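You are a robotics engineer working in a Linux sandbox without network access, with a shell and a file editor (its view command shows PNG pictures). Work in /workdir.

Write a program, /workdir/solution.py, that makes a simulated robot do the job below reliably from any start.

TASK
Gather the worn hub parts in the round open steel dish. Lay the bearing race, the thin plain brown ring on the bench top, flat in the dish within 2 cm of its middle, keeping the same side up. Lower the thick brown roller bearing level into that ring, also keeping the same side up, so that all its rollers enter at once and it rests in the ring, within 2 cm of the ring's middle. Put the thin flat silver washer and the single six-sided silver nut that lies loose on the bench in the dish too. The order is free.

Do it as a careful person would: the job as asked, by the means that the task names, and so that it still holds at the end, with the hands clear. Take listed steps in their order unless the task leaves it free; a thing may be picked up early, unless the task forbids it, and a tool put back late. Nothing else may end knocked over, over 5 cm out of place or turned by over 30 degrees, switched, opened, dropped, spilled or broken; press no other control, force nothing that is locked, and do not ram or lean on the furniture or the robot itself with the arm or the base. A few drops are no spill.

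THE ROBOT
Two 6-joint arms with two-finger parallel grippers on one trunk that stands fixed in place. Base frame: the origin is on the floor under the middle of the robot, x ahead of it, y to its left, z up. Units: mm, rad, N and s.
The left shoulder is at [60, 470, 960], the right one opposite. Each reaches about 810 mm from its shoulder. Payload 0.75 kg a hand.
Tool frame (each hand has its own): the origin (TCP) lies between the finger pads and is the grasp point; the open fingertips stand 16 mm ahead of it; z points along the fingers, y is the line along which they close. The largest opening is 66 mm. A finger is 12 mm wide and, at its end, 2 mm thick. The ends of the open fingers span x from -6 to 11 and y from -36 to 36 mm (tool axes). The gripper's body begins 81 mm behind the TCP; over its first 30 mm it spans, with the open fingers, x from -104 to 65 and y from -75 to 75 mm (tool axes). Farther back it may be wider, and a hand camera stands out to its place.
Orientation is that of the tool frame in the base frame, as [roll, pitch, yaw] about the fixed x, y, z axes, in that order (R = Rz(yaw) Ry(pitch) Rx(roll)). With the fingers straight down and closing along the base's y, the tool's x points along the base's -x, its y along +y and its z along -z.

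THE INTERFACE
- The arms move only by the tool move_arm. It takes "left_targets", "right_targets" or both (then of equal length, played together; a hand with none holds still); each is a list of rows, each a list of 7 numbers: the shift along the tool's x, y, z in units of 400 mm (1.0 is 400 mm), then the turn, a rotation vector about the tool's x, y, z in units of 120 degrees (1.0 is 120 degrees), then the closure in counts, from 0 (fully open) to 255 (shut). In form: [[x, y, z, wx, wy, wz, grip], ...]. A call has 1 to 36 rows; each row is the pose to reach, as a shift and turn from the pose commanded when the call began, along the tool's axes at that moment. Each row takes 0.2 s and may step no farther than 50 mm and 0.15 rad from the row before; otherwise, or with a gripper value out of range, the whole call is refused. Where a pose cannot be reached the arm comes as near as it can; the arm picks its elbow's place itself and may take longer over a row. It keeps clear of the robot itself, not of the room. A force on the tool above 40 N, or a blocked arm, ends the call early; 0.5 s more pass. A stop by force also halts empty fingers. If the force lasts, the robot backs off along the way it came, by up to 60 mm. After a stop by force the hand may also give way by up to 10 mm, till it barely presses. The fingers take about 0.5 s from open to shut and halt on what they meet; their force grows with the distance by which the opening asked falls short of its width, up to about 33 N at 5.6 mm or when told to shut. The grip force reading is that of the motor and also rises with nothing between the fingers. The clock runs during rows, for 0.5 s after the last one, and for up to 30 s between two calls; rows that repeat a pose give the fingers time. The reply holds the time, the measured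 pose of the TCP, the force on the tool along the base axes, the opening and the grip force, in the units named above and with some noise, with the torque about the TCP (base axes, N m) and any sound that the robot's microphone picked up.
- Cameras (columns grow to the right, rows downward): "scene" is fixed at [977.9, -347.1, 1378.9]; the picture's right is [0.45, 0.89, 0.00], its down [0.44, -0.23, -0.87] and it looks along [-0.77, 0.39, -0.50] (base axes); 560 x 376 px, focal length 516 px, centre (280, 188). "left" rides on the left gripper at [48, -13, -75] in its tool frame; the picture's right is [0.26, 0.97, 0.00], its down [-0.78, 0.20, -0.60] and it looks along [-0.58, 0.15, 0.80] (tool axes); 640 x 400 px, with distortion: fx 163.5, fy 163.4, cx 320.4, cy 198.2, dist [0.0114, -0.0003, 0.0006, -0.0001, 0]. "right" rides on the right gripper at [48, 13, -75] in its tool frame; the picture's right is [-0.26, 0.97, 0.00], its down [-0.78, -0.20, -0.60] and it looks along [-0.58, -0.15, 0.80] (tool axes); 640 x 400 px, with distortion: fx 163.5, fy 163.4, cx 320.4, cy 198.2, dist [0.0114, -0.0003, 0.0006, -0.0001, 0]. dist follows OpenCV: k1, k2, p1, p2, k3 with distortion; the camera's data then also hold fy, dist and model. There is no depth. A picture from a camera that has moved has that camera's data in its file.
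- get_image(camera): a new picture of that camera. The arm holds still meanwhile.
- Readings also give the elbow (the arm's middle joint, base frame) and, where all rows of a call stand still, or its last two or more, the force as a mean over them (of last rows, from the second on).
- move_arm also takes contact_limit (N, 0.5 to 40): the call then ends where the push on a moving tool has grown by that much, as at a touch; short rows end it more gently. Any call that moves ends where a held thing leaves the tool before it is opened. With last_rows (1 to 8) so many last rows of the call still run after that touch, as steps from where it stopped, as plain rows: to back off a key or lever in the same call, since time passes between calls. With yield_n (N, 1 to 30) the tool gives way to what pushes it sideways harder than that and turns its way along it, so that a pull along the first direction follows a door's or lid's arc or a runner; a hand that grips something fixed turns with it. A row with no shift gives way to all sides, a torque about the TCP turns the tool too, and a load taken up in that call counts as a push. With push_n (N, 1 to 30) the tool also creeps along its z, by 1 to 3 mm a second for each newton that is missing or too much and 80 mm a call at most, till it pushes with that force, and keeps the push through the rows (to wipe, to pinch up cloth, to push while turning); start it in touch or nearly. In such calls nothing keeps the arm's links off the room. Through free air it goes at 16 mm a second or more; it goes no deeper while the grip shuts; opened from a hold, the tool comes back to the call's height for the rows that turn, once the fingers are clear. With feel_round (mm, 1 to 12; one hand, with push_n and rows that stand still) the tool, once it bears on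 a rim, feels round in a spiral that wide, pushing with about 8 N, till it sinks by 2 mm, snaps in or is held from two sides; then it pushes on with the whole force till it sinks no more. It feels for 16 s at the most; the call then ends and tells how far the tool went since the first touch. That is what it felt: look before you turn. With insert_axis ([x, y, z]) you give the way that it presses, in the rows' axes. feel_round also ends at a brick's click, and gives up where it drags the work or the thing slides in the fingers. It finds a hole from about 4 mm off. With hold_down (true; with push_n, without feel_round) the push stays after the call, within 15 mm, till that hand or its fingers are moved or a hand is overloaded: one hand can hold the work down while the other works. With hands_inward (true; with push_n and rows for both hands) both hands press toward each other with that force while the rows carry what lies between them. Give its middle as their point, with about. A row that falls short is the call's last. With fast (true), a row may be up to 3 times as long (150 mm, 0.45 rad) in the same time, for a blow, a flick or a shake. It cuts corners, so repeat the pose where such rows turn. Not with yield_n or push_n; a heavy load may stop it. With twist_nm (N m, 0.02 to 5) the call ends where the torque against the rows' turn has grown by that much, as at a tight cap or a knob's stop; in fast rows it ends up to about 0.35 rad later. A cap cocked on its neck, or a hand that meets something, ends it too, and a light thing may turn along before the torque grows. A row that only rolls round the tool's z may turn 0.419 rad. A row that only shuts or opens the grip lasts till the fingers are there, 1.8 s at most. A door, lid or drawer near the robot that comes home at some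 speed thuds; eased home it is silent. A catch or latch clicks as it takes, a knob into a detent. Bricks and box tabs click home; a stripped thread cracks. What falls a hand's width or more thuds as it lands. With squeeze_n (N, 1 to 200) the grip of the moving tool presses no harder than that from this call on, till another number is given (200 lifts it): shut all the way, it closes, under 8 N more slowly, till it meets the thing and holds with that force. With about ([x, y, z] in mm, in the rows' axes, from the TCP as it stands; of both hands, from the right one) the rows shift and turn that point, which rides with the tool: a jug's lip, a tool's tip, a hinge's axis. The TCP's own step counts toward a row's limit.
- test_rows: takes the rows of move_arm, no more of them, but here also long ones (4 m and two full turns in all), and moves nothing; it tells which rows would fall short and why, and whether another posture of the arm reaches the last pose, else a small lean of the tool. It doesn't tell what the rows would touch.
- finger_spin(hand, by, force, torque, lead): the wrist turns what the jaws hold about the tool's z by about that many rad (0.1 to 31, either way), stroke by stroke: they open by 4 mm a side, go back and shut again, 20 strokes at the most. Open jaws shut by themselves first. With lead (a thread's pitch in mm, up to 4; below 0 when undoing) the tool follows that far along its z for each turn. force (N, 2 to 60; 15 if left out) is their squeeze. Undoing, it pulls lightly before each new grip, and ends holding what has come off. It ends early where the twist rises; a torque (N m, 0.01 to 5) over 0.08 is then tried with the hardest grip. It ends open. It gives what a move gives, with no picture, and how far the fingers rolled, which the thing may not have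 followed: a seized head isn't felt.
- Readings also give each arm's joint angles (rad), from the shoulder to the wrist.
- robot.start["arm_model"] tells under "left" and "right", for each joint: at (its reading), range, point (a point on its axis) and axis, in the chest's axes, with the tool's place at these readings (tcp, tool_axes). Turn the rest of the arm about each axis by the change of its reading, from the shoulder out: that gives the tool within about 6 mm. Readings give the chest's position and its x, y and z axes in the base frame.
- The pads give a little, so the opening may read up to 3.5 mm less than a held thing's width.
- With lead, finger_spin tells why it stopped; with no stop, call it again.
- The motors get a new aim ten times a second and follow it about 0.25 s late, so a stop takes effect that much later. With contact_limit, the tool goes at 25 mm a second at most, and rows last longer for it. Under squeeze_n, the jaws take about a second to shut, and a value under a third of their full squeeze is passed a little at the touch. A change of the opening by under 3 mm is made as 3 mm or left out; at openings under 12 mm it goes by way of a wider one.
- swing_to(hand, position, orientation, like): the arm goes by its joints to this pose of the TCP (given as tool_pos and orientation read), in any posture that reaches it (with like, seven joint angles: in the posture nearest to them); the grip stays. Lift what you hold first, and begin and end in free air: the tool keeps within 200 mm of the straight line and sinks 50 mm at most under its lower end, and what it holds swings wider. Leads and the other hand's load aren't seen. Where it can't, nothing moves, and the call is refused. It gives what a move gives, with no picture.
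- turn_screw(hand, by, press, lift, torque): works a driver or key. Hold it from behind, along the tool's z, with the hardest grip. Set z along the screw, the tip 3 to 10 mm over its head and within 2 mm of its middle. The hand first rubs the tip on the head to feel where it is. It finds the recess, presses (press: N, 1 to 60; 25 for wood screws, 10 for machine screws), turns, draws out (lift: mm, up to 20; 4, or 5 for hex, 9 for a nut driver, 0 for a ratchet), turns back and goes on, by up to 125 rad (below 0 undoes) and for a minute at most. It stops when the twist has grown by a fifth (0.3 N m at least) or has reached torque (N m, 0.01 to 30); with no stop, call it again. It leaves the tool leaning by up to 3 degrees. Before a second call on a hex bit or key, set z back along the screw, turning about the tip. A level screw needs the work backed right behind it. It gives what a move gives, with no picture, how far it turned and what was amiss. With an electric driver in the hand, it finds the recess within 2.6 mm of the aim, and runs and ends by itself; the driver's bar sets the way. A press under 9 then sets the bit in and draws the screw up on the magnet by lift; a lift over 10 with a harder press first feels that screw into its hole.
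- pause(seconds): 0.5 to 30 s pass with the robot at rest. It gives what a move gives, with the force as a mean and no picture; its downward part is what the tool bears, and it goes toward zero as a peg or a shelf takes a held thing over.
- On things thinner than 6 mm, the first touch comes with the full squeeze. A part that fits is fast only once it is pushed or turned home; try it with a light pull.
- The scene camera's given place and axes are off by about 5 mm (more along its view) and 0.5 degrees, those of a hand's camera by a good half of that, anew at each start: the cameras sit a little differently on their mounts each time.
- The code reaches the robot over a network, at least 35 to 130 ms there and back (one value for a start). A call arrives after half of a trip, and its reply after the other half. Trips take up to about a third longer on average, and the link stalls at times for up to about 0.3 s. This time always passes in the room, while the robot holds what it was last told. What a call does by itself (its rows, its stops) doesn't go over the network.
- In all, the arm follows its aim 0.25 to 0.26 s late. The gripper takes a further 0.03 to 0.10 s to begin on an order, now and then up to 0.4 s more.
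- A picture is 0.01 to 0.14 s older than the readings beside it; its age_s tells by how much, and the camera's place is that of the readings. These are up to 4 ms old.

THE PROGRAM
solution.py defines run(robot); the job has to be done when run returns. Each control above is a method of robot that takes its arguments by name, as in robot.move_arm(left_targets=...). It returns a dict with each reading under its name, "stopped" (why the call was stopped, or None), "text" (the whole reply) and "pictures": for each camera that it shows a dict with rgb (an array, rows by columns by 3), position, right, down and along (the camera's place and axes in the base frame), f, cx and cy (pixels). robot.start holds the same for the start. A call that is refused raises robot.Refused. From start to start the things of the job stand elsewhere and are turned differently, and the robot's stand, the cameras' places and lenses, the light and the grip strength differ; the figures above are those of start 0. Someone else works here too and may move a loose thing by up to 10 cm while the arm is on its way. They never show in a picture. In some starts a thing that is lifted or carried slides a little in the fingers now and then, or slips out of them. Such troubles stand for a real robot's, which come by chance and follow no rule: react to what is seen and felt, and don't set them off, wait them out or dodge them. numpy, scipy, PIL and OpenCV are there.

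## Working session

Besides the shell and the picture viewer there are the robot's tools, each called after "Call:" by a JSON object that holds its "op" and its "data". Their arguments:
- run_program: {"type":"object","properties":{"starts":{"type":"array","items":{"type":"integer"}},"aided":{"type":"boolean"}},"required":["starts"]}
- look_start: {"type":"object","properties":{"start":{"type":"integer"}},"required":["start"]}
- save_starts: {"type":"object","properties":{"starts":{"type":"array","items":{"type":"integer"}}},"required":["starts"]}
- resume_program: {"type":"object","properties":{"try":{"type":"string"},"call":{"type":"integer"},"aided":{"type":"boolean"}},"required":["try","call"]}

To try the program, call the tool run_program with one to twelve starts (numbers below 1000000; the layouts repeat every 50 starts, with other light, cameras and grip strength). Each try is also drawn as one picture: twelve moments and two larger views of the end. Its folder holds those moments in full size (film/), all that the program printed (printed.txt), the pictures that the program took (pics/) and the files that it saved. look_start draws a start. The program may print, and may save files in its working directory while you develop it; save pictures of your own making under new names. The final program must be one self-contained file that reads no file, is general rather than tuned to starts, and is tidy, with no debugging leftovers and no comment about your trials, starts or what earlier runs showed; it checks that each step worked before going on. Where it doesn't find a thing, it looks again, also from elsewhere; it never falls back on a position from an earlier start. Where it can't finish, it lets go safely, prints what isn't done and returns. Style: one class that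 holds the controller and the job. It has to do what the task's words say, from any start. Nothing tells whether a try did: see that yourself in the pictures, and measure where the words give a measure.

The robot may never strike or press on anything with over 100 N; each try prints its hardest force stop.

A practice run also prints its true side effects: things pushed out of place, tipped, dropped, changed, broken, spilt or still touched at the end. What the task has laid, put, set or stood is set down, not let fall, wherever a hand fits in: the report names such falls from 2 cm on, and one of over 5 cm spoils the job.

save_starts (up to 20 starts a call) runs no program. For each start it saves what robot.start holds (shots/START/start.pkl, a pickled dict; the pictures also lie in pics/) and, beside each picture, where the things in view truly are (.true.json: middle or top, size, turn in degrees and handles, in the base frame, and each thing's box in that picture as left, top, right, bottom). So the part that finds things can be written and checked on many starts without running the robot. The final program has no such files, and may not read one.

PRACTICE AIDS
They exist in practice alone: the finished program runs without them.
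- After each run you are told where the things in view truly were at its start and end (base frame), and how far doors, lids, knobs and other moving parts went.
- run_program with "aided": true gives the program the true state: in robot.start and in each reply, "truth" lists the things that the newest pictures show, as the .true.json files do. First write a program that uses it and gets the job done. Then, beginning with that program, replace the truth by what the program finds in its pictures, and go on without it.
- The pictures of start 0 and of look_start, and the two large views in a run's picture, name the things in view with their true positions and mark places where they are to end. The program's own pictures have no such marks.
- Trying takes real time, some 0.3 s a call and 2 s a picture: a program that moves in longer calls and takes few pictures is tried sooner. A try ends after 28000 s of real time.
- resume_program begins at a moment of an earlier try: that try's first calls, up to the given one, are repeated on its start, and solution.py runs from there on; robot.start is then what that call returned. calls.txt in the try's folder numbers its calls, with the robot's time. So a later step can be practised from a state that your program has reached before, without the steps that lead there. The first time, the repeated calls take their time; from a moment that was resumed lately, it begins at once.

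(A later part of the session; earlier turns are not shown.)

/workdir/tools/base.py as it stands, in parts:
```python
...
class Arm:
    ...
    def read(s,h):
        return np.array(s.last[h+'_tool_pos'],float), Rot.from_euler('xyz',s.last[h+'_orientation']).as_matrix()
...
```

```bash
cd /workdir && sed -n 880,1330p solution.py; awk 'length>100' solution.py; python3 -m pyflakes solution.py 2>&1 | head
```

```text
            self.sightings.clear()
            for other in list(filter(self.inside, THINGS)):
                p, R = self.poses[other]
                self.poses[other] = Pose(p + pose.p - last.p, R)
        if score > (FAINT if closely else CLEAR):
            self.poses[name] = pose
        if not self.inside(name):
            self.set_down.discard(name)
        return score > FAINT

    def track_all(self, views, target):
        """Bring all known things up to date; True if the target is seen."""
        seen = {}
        for name in THINGS:
            if name in self.poses:
                closely = name == target and name != "dish"
                seen[name] = self.track(name, views + self.sightings.get(name, []), closely)
        return seen.get(target, False)

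    def remember(self, name, views):
        """Keep the views that have shown a part tilted, as one view alone tells its tilt poorly."""
        if slope_of(self.poses[name]) > 6:
            self.sightings[name] = views

    def forget(self, name):
        for alias in either_way_up(name):
            self.poses.pop(alias, None)
            self.sightings.pop(alias, None)
            self.set_down.discard(alias)

    def measure_grip(self, name, view, grip):
        """The grip as the hand's camera shows it; the part is then masked out of the view."""
        thing, tool = THINGS[name], self.pose(view.camera)
        R = tool.R @ grip.R.T
        part = Pose(tool.p - R @ grip.p, R)
        if name not in SMALL:
            steps = np.arange(-10.5, 11, 1.5)
            shifts = np.stack(np.meshgrid(steps, [-1.5, 0, 1.5], steps), -1).reshape(-1, 3)
            tops = part.p + R[:, 2] * thing.height + shifts @ R.T
            options = []
            for roll in (-0.1, 0, 0.1):
                for pitch in np.arange(-4, 5) * 0.12:
                    tilt = R @ turn([roll, pitch, 0])
                    penalty = 0.008 * np.linalg.norm(shifts, axis=1) + 0.2 * np.hypot(roll, pitch)
                    options.append((tilt, tops - tilt[:, 2] * thing.height, penalty))
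            score, seen = refine(thing, [view], ranked_poses(thing, [view], options)[0], loose=True)
            if score > CLEAR:
                part = seen
        view.mask &= ~outline(view, thing, part, [0, thing.height], 1.5)
        return Pose(part.R.T @ (tool.p - part.p), part.R.T @ tool.R)

    def scene_view(self):
        view = self.snap("scene")
        view.p, view.R = self.keys[0].p, self.keys[0].R
        return view

    def nearer_hand(self, point):
        return min(HANDS, key=lambda hand: apart(point, self.arms[hand].shoulder)
                   - 120 * (hand == self.active))

    def view_of(self, hand, point, skew):
        """Look at a point of the bench from above and a little aside."""
        way = (point - self.arms[hand].shoulder)[:2]
        lean = np.interp(np.linalg.norm(way), (450, 750), (0.05, 0.6))
        R = leaning(np.arctan2(way[1], way[0]) + skew, lean)
        spot = point[:2] - 110 * R[:2, 2] - 25 * way / np.linalg.norm(way)
        self.travel(hand, Pose(np.r_[spot, BENCH + 140], R))
        return self.look(hand)

    def hunt(self, name, around=None):
        """Look for a lost thing: round where it was, at the dish from both sides, then all over."""
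        self.forget(name)
        grounds = (BENCH, FLOOR) if "dish" in self.poses else (BENCH,)
        stations = [] if around is None else [(around, False)]
        stations += [(self.poses["dish"].p, True)] if "dish" in self.poses else []
        stations += [(np.array([x, y, BENCH]), False) for y in (-60, -320, 180) for x in (330, 540)]
        finds = []
        for point, both_hands in stations:
            hands = [self.nearer_hand(point)]
            if both_hands:
                hands = sorted(HANDS, key=lambda hand: hand != self.active)
            views = [self.view_of(hand, point, skew) for hand in hands for skew in (0.4, -0.4)]
            self.track_all(views, None)
            for tumbled in (False, name != "dish"):
                finds += [(*self.find(alias, views, point, 140, ground, tumbled), alias, views)
                          for alias in either_way_up(name) for ground in grounds]
                score, pose, seen_as, witnesses = max(finds, key=lambda found: found[0])
                if score > SURE:
                    break
            if score > SURE:
                break
        if score > CLEAR - 0.1:
            self.poses[seen_as] = pose
            self.remember(seen_as, witnesses)
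        return seen_as in self.poses

    # ---- planning ----

    def goals(self, name, among=ORDER):
        """Poses in the dish where the part may be set down among the others, each with a cost."""
        if name not in ORDER:
            return []
        if name == "bearing":
            return [(Pose(self.poses["race"].p + UP * SEAT, LEVEL), 0.0)]
        others = {n: self.poses[n].p for n in among if n != name and self.inside(n)}
        places, costs = places_in_dish(name, np.r_[self.poses["dish"].p[:2], FLOOR], others)
        return [(Pose(places[k], LEVEL), costs[k]) for k in np.argsort(costs)]

    def spare_goals(self, name):
        """Places on the bench that parts were taken from, the better the nearer to both hands."""
        others = {n: pose for n, pose in self.poses.items() if n != name}
        return [(Pose(p, LEVEL), abs(p[1]) / 20) for p in self.free_places
                if clearance(p + circle(12) * THINGS[name].radius, others) > 12]

    def stance(self, hand, name, goals, grip, opening, rise):
        """The cheapest way for a hand with this grip to have the part at one of the goals."""
        arm, best = self.arms[hand], SimpleNamespace(cost=np.inf)
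        points = hand_points(hand, THINGS[name].held[0], opening)
        others = {n: pose for n, pose in self.poses.items() if n != name}
        if goals and self.in_race(name, goals[0][0].p) and slope_of(goals[0][0]) < 6:
            del others["race"]
        for goal, extra in goals:
            toward = np.arctan2(*(goal.p - arm.shoulder)[1::-1])
            for skew in SKEWS:
                cost = extra + 2.5 * skew ** 2 + 1.5 * np.arccos(-grip.R[2, 2])
                if cost >= best.cost:
                    break
                p, R = holding(goal, toward + skew, grip)
                cost += max(strain(arm, p, R), strain(arm, p + UP * rise, R))
                cost += sum(6 for q, S in self.failed_stances
                            if apart(p, q) < 20 and np.linalg.norm(turn_of(R.T @ S)) < 0.3)
                if cost < best.cost:
                    cost += crowding(p + points @ R.T, others)
                if cost < best.cost:
                    best = SimpleNamespace(cost=cost, hand=hand, goal=goal, grip=grip,
                                           heading=toward + skew, tool=Pose(p, R))
        return best

    def lying(self, name):
        """A part's pose for gripping, which is upright also for a nut on its side."""
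        p, R = self.poses[name]
        if name == "nut" and slope_of(self.poses[name]) > 60:
            return Pose(p + R[:, 2] * THINGS[name].height / 2 - UP * THINGS[name].radius, LEVEL)
        return Pose(p, R)

    def plan(self, name, goals):
        """The cheapest pair of stances, at the part and at a goal, with its cost."""
        thing, best = THINGS[name], (np.inf, None, None)
        at_rim = apart(self.poses[name].p, self.poses["dish"].p) < 110
        rise = CARRY - 3 - self.ground_of(name) if at_rim else 30
        for hand in HANDS:
            for side in thing.sides:
                grips = [grip_on(thing, lean, side) for lean in LEANS]
                picks = [self.stance(hand, name, [(self.lying(name), 0)], grip, thing.opening, rise)
                         for grip in grips]
                if min(pick.cost for pick in picks) == np.inf:
                    continue
                puts = [self.stance(hand, name, goals, grip, thing.release, 40) for grip in grips]
                for lean, pick in zip(LEANS, picks):
                    for other_lean, put in zip(LEANS, puts):
                        cost = pick.cost + put.cost
                        if name == "washer":
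                            cost += 4 * abs(lean - other_lean) + 8 * lean ** 2
                        if cost < best[0] and (name == "washer" or lean == other_lean):
                            best = cost, pick, put
        return best

    def plan_turn(self, name):
        """Stances that grip a part leaning far one way, and stand it on edge leaning the other."""
        thing, lean, pairs = THINGS[name], LEANS[-1], []
        places = [(goal, (WORK_MIDDLE[0] - goal.p[0]) / 20) for goal, _ in self.spare_goals(name)]
        for hand in HANDS:
            inward, R = turn(-1.7 * SIDE[hand] * UP), leaning(0, -lean)
            for side in thing.sides:
                lying = grip_on(thing, lean, side)
                on_edge = Pose(inward @ ([-20, -side, thing.radius] - R @ TIP_HEEL), inward @ R)
                pick = self.stance(hand, name, [(self.lying(name), 0)], lying, thing.opening, 55)
                put = self.stance(hand, name, places, on_edge, thing.opening, 55)
                pairs.append((pick.cost + put.cost, pick, put))
        return min(pairs, key=lambda pair: pair[0])

    # ---- handling ----

    def travel(self, hand, pose):
        """Take an empty hand to a pose above everything, with the other one out of the way."""
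        if self.active not in (None, hand):
            self.park(self.active)
        self.active = hand
        for _ in range(3):
            if self.follow(hand, [within_reach(self.arms[hand], *pose)], step=25.0):
                return

    def back_off(self, hand):
        """Draw the hand up and back from the work, and open it."""
        p, R = self.pose(hand)
        up = np.r_[p[:2], max(p[2], min(p[2] + 36, CARRY + 16))]
        away = within_reach(self.arms[hand], up + UP * 14 - 60 * R[:, 2], R)
        if not self.follow(hand, [(up, R), away], step=12.0):
            self.follow(hand, [away], step=12.0)
        self.set_fingers(hand, OPEN)

    def bear_down(self, hand, lowest, step=3.0):
        """Lower the hand step by step until it no longer sinks, or is down to the given height."""
        p, R = self.pose(hand)
        while p[2] > lowest:
            self.follow(hand, [(p - UP * step, R)], free=False)
            height = self.pose(hand).p[2]
            if height > p[2] - 0.4 * step:
                break
            p = np.r_[p[:2], height]

    def let_go(self, hand, opening):
        """Open the fingers, first lowering whatever is still between them until it bears."""
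        if self.arms[hand].closure == 255:
            self.set_fingers(hand, 0)
            if self.width(hand) > 1.5:
                self.bear_down(hand, BENCH + 18, step=7.0)
        self.set_fingers(hand, max(opening, self.width(hand) + 5))

    def holds(self, hand, name):
        least, most = THINGS[name].held
        return self.arms[hand].closure == 255 and least < self.width(hand) < most

    def undisturbed(self, before):
        """Whether all things lie as before; a propped one's tilt is known less well."""
        pairs = [(pose, self.poses[name]) for name, pose in before.items()]
        return all(apart(old.p, new.p) < 8
                   and old.R[:, 2] @ new.R[:, 2] > (0.99 if slope_of(old) < 6 else 0.95)
                   for old, new in pairs)

    def pick(self, name, stance):
        """Close in on a part, looking at it twice, and grip it; True if it is held."""
        thing, hand, before = THINGS[name], stance.hand, dict(self.poses)
        p, R = stance.tool
        self.travel(hand, Pose(np.r_[p[:2], max(p[2] + 30, CARRY)] - 60 * R[:, 2], R))
        for close in (False, True):
            if close:
                self.settle(hand, p + self.lying(name).R[:, 2] * 28, R, across=2.5, upright=5)
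            seen = self.track_all([self.look(hand)], name)
            p, R = holding(self.lying(name), stance.heading, stance.grip)
            reachable = strain(self.arms[hand], p, R) < stance.cost + 4
            if not (seen and reachable and self.undisturbed(before)):
                if close:
                    self.back_off(hand)
                if not seen:
                    self.hunt(name, around=self.poses[name].p)
                return False
        narrower_than_race = 4.5 * self.in_race(name, self.poses[name].p)
        self.set_fingers(hand, thing.opening - narrower_than_race)
        above = p + UP * 4 * (thing.tips == 0)
        self.follow(hand, [(above, R)], step=8.0)
        if self.pose(hand).p[2] < above[2] + 7:
            self.settle(hand, above, R, across=1.6, upright=1.3 if name == "bearing" else 1.8)
            if thing.tips == 0:
                self.follow(hand, [(p - UP * 4, R)], step=3.0, free=False)
            self.shut(hand, thing.squeeze)
            if self.holds(hand, name):
                return True
            self.set_fingers(hand, thing.opening)
        self.failed_stances.append(Pose(p, R))
        self.back_off(hand)
        self.hunt(name, around=self.poses[name].p)
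        return False

    def carry(self, hand, stance):
        """Lift the held part and bring it over its goal, checking its height before the rim."""
        (p, R), (end, end_R) = self.pose(hand), stance.tool
        top = end[2] - stance.goal.p[2] + CARRY
        low, over = np.r_[p[:2], max(p[2], top - CARRY + BENCH + 30)], np.r_[end[:2], top]
        near_dish = apart(np.linspace(p, over, 40), self.poses["dish"].p) < 170
        share = np.argmax(np.r_[near_dish, True]) / 40
        between = Pose(np.r_[(p + share * (over - p))[:2], top],
                       R @ turn(share * turn_of(R.T @ end_R)))
        if self.follow(hand, [(low, R), between] if share > 0.1 else [between], step=15.0):
            self.settle(hand, *between, across=8, upright=4, tries=2)
            if self.width(hand) > 0.5:
                self.follow(hand, [(over, end_R)], step=15.0)

    def lower(self, name, stance, come_what_may):
        """From over its goal, look, aim and lower the held part; True once it stands there."""
        hand, to_dish = stance.hand, stance.goal.p[2] > BENCH + 5
        for close in (False, True):
            if not self.holds(hand, name):
                return False
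            view, before = self.look(hand), dict(self.poses)
            stance.grip = self.measure_grip(name, view, stance.grip)
            if to_dish and name == "bearing":
                seen = self.track_all([view], "race")
                stance.goal = self.goals(name)[0][0]
            else:
                seen = (self.track_all([view], "dish")
                        or self.track("dish", [view, self.scene_view()]))
            p, R = holding(stance.goal, stance.heading, stance.grip)
            ready = self.undisturbed(before) and strain(self.arms[hand], p, R) < np.inf
            if not (come_what_may or ready and (seen or close or not to_dish)):
                return False
            if not close:
                self.settle(hand, p + UP * (CARRY - stance.goal.p[2]), R, across=3.5, upright=8)
                hover = 15 if name == "bearing" else 8
                self.settle(hand, p + UP * hover, R, across=1.6, upright=3.5)
        if name == "bearing":
            self.settle(hand, p + UP * 11, R, across=0.9, upright=2.5)
        elif apart(self.pose(hand).p, p) > 2.5:
            self.settle(hand, np.r_[p[:2], self.pose(hand).p[2]], R, across=1.6, upright=3.5)
        self.follow(hand, [(p - UP * 2.5, R)], step=4.0, free=False)
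        self.bear_down(hand, p[2] - 6)
        return self.holds(hand, name) and (come_what_may or self.pose(hand).p[2] < p[2] + 6.5)

    def put(self, name, stance):
        """Set the held part down at its goal, or else on the bench; False if it is lost."""
        thing, hand = THINGS[name], stance.hand
        for attempt in range(6):
            self.carry(hand, stance)
            if self.lower(name, stance, come_what_may=attempt == 5):
                self.set_fingers(hand, max(thing.release, self.width(hand) + 5))
                x, y, z = stance.goal.p
                self.poses[name] = Pose(np.array([x, y, min(z, FLOOR)]), LEVEL)
                return True
            if not self.holds(hand, name):
                break
            held_so = stance.grip, thing.release, 40
            again = self.stance(hand, name, self.goals(name), *held_so)
            if again.cost > TOO_TIGHT or attempt > 2:
                again = self.stance(hand, name, self.spare_goals(name), *held_so)
            stance = again if again.cost < np.inf else stance
        self.let_go(hand, thing.release)
        return False

    def confirm(self, name, hand):
        """Leave a part and see whether it lies as set down; the bearing's seat takes more views."""
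        views = []
        if name == "bearing":
            p, R = self.pose(hand)
            self.follow(hand, [(p + UP * 30, R)], step=12.0)
            views.append(self.look(hand))
        self.back_off(hand)
        views.append(self.look(hand))
        if name != "bearing" and self.track_all(views, name):
            return True
        for skew in (0.4, -0.4):
            views.append(self.view_of(hand, self.poses[name].p, skew))
            if self.track_all(views, name):
                self.remember(name, views)
                return True
        return False

    def move(self, name, aside):
        """One try at taking a part to its place, or aside to where it can be gripped anew."""
        cost, pick, put = self.plan(name, [] if aside else self.goals(name))
        if cost > TOO_TIGHT and not aside and self.lies_well(name):
            self.set_down.add(name)
            return
        if cost > TOO_TIGHT:
            relay = self.plan(name, self.spare_goals(name))
            if relay[0] < cost - 30 and apart(relay[2].goal.p, self.poses[name].p) > 30:
                cost, pick, put = relay
        if pick is None or not self.pick(name, pick):
            return
        if not self.inside(name):
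            self.free_places.append(np.r_[self.poses[name].p[:2], BENCH])
        self.forget(name)
        placed = self.put(name, put)
        last = self.pose(pick.hand).p
        if not placed:
            self.back_off(pick.hand)
        found = placed and self.confirm(name, pick.hand) or self.hunt(name, around=last)
        if placed and found and self.inside(name):
            self.set_down.add(name)

    def turn_over(self, name):
        """One try at tipping a flipped part past its edge, so that it settles right side up."""
        cost, pick, put = self.plan_turn(name)
        if cost > TOO_TIGHT:
            self.move(name, aside=True)
        elif self.pick(name, pick):
            hand, (p, R), (end, end_R) = pick.hand, self.pose(pick.hand), put.tool
            middle = np.r_[(p + end)[:2] / 2, BENCH + 100]
            upright = leaning(np.arctan2(*(middle - self.arms[hand].shoulder)[1::-1]), 0)
            swing = [(p + UP * 55, R), within_reach(self.arms[hand], middle, upright),
                     (end + UP * 55, end_R), (end + UP * 12, end_R)]
            if self.follow(hand, swing, step=15.0):
                self.settle(hand, end + UP * 6, end_R, across=4, upright=3, tries=3)
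                self.bear_down(hand, end[2] - 8)
                self.set_fingers(hand, THINGS[name].opening)
                away = self.pose(hand).p - 60 * end_R[:, 2] * [1, 1, 0.1]
                self.follow(hand, [(away, end_R), (away + UP * 60, end_R)], step=8.0)
            self.let_go(hand, OPEN)
            self.hunt(name, around=self.pose(hand).p)

    def seated(self):
        pose = self.poses.get("bearing")
        return (pose is not None and self.in_race("bearing", pose.p)
                and slope_of(pose) < 4 and pose.p[2] < FLOOR + SEAT + 4)

    def lies_well(self, name):
        """Whether a part lies as it should; a small one also has to leave room for the race."""
        if not self.inside(name):
            return False
        pose = self.poses[name]
        if name == "race":
            middle, most = (self.poses["bearing"].p, 18.5) if self.seated() else (pose.p, 16.0)
            return slope_of(pose) < 4 and apart(middle, self.poses["dish"].p) < most
        if name == "bearing":
            return self.seated() and self.lies_well("race")
        so_far = SMALL[:SMALL.index(name) + 1]
        return self.inside("race") or any(cost < 7 for _, cost in self.goals("race", so_far))

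    def missing(self):
        return [name for name in ORDER if not (name in self.set_down and self.lies_well(name))]

    def gather(self):
        for name in ("dish", *ORDER):
            score, pose = self.find(name, self.keys, WORK_MIDDLE, WORK_REACH, BENCH)
            if score > CLEAR:
                self.poses[name] = pose
        tries = Counter()
        while "dish" in self.poses or self.hunt("dish"):
            missing = self.missing()
            due = [name for name in missing
                   if tries[name] < 12 and (name != "bearing" or "race" not in missing)]
            if not due:
                break
            name = due[0]
            tries[name] += 1
            aside = name == "race" and self.inside("bearing")
            if name in self.poses:
                self.move("bearing" if aside else name, aside)
            elif "flipped " + name in self.poses:
                self.turn_over("flipped " + name)
            elif not self.hunt(name):
                tries[name] += 5

    def run(self):
        try:
            if self.survey():
                self.gather()
        except self.robot.Refused as refusal:
            print("The robot refused a move:", refusal)
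            if self.active:
                self.let_go(self.active, 0)
                self.back_off(self.active)
        if self.active:
            self.park(self.active)
        missing = self.missing()
        print("Not in place: " + ", ".join(missing) if missing else "All parts are in the dish.")


def run(robot):
    Gatherer(robot).run()
python3.13: No module named pyflakes
```

```bash
cd /workdir && cat > /tmp/unused.py <<'E'
import ast,re,collections
src=open('solution.py').read()
t=ast.parse(src)
loads=collections.Counter()
for n in ast.walk(t):
    if isinstance(n,ast.Name) and isinstance(n.ctx,ast.Load): loads[n.id]+=1
    if isinstance(n,ast.Attribute) and isinstance(n.ctx,ast.Load): loads[n.attr]+=1
for n in ast.walk(t):
    if isinstance(n,ast.FunctionDef):
        if not loads[n.name]: print('unused def',n.name)
        st={x.id for x in ast.walk(n) if isinstance(x,ast.Name) and isinstance(x.ctx,ast.Store)}|{a.arg for a in n.args.args}
        ld={x.id for x in ast.walk(n) if isinstance(x,ast.Name) and isinstance(x.ctx,ast.Load)}
        u=st-ld-{'_','self'}
        if u: print(n.name,u)
    if isinstance(n,ast.Attribute) and isinstance(n.ctx,ast.Store) and not loads[n.attr]: print('attr',n.attr)
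    if isinstance(n,ast.keyword) and n.arg and not loads[n.arg]: pass
for n in t.body:
    if isinstance(n,ast.Assign):
        for x in ast.walk(n):
            if isinstance(x,ast.Name) and isinstance(x.ctx,ast.Store) and not loads[x.id]: print('const',x.id)
    if isinstance(n,(ast.Import,ast.ImportFrom)):
        for a in n.names:
            if not loads[a.asname or a.name]: print('import',a.name)
E
python3 /tmp/unused.py; grep -n 'truth\|open(\|log(' solution.py; cp solution.py tools/final_v10.py
```

```text
unused def __init__
146:    grey = np.log(view.rgb.mean(2, dtype=np.float32) + 12)
297:    red, green, blue = cv2.split(np.log(rgb.astype(np.float32) + 12))
```

Call:
{"op": "run_program", "data": {"starts": [31]}}

```text
start 31: the program ran to its end; ended at 187 s after 105 calls; force stops 0; side effects: none; picture: runs/049_start31/film.png
truly, at the start (base frame, mm): worn bearing race middle [490.0, 41.0, 907.0], turned -86.0 degrees; dish top [520.0, -115.0, 914.0], turned -32.0 degrees; used outer wheel bearing middle [394.0, -358.0, 908.0], turned -73.0 degrees; flat washer middle [359.0, -45.0, 901.0], turned 39.0 degrees; parts dish middle [520.0, -115.0, 921.0], turned -32.0 degrees; large hex nut middle [370.0, -150.0, 905.0], turned -90.0 degrees; hand ratchet middle [550.0, 268.0, 910.0], turned -90.0 degrees; hand ratchet reverse lever middle [546.0, 331.0, 919.0], turned to -30.0 degrees (shut -30.0, open 30.0); grease brush middle [398.0, 413.0, 904.0], turned -89.0 degrees; hand ratchet drive square middle [550.0, 360.0, 921.0], turned to -0.0 degrees (shut 0.0, open 360.0)
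truly, at the end (base frame, mm): worn bearing race middle [529.0, -105.0, 921.0], turned -115.0 degrees; dish top [520.0, -115.0, 914.0], turned -32.0 degrees; used outer wheel bearing middle [530.0, -105.0, 926.0], turned -53.0 degrees; flat washer middle [509.0, -157.0, 915.0], turned 60.0 degrees; parts dish middle [520.0, -115.0, 921.0], turned -32.0 degrees; large hex nut middle [480.0, -126.0, 919.0], turned -100.0 degrees; grease brush middle [398.0, 413.0, 904.0], turned -89.0 degrees; red shop rag middle [430.0, 579.0, 903.0], its own corners [[311.0, 694.0, 901.0], [316.0, 467.0, 901.0], [549.0, 468.0, 901.0], [550.0, 694.0, 901.0]], 97% lying open; hand ratchet drive square middle [550.0, 360.0, 921.0], turned to -0.0 degrees (shut 0.0, open 360.0); hand ratchet reverse lever middle [546.0, 331.0, 919.0], turned to -30.0 degrees (shut -30.0, open 30.0); hand ratchet middle [550.0, 268.0, 910.0], turned -90.0 degrees; short socket middle [625.0, -500.0, 918.0], turned -109.0 degrees; short socket middle [633.0, -474.0, 918.0], turned -105.0 degrees; short socket middle [618.0, -524.0, 918.0], turned -35.0 degrees; short socket middle [641.0, -446.0, 918.0], turned -103.0 degrees; short socket middle [593.0, -606.0, 917.0], turned -111.0 degrees
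truly, parts that move: hand ratchet reverse lever turns from -30 (shut) to 30 (open) degrees: -30 at the start, -30 to -30 on the way, -30 at the end; hand ratchet drive square turns from 0 (shut) to 360 (open) degrees: -0 at the start, -0 to -0 on the way, -0 at the end; universal joint head turns from -28 (shut) to 28 (open) degrees: 13 at the start, 13 to 13 on the way, 13 at the end; cordless ratchet trigger slides from 0 (shut) to 4 (open) mm: -0 at the start, -0 to -0 on the way, -0 at the end; cordless ratchet reverse lever turns from -30 (shut) to 30 (open) degrees: -30 at the start, -30 to -30 on the way, -30 at the end; cordless ratchet drive square turns from 0 (shut) to 360 (open) degrees: 0 at the start, 0 to 0 on the way, 0 at the end
All parts are in the dish.
```

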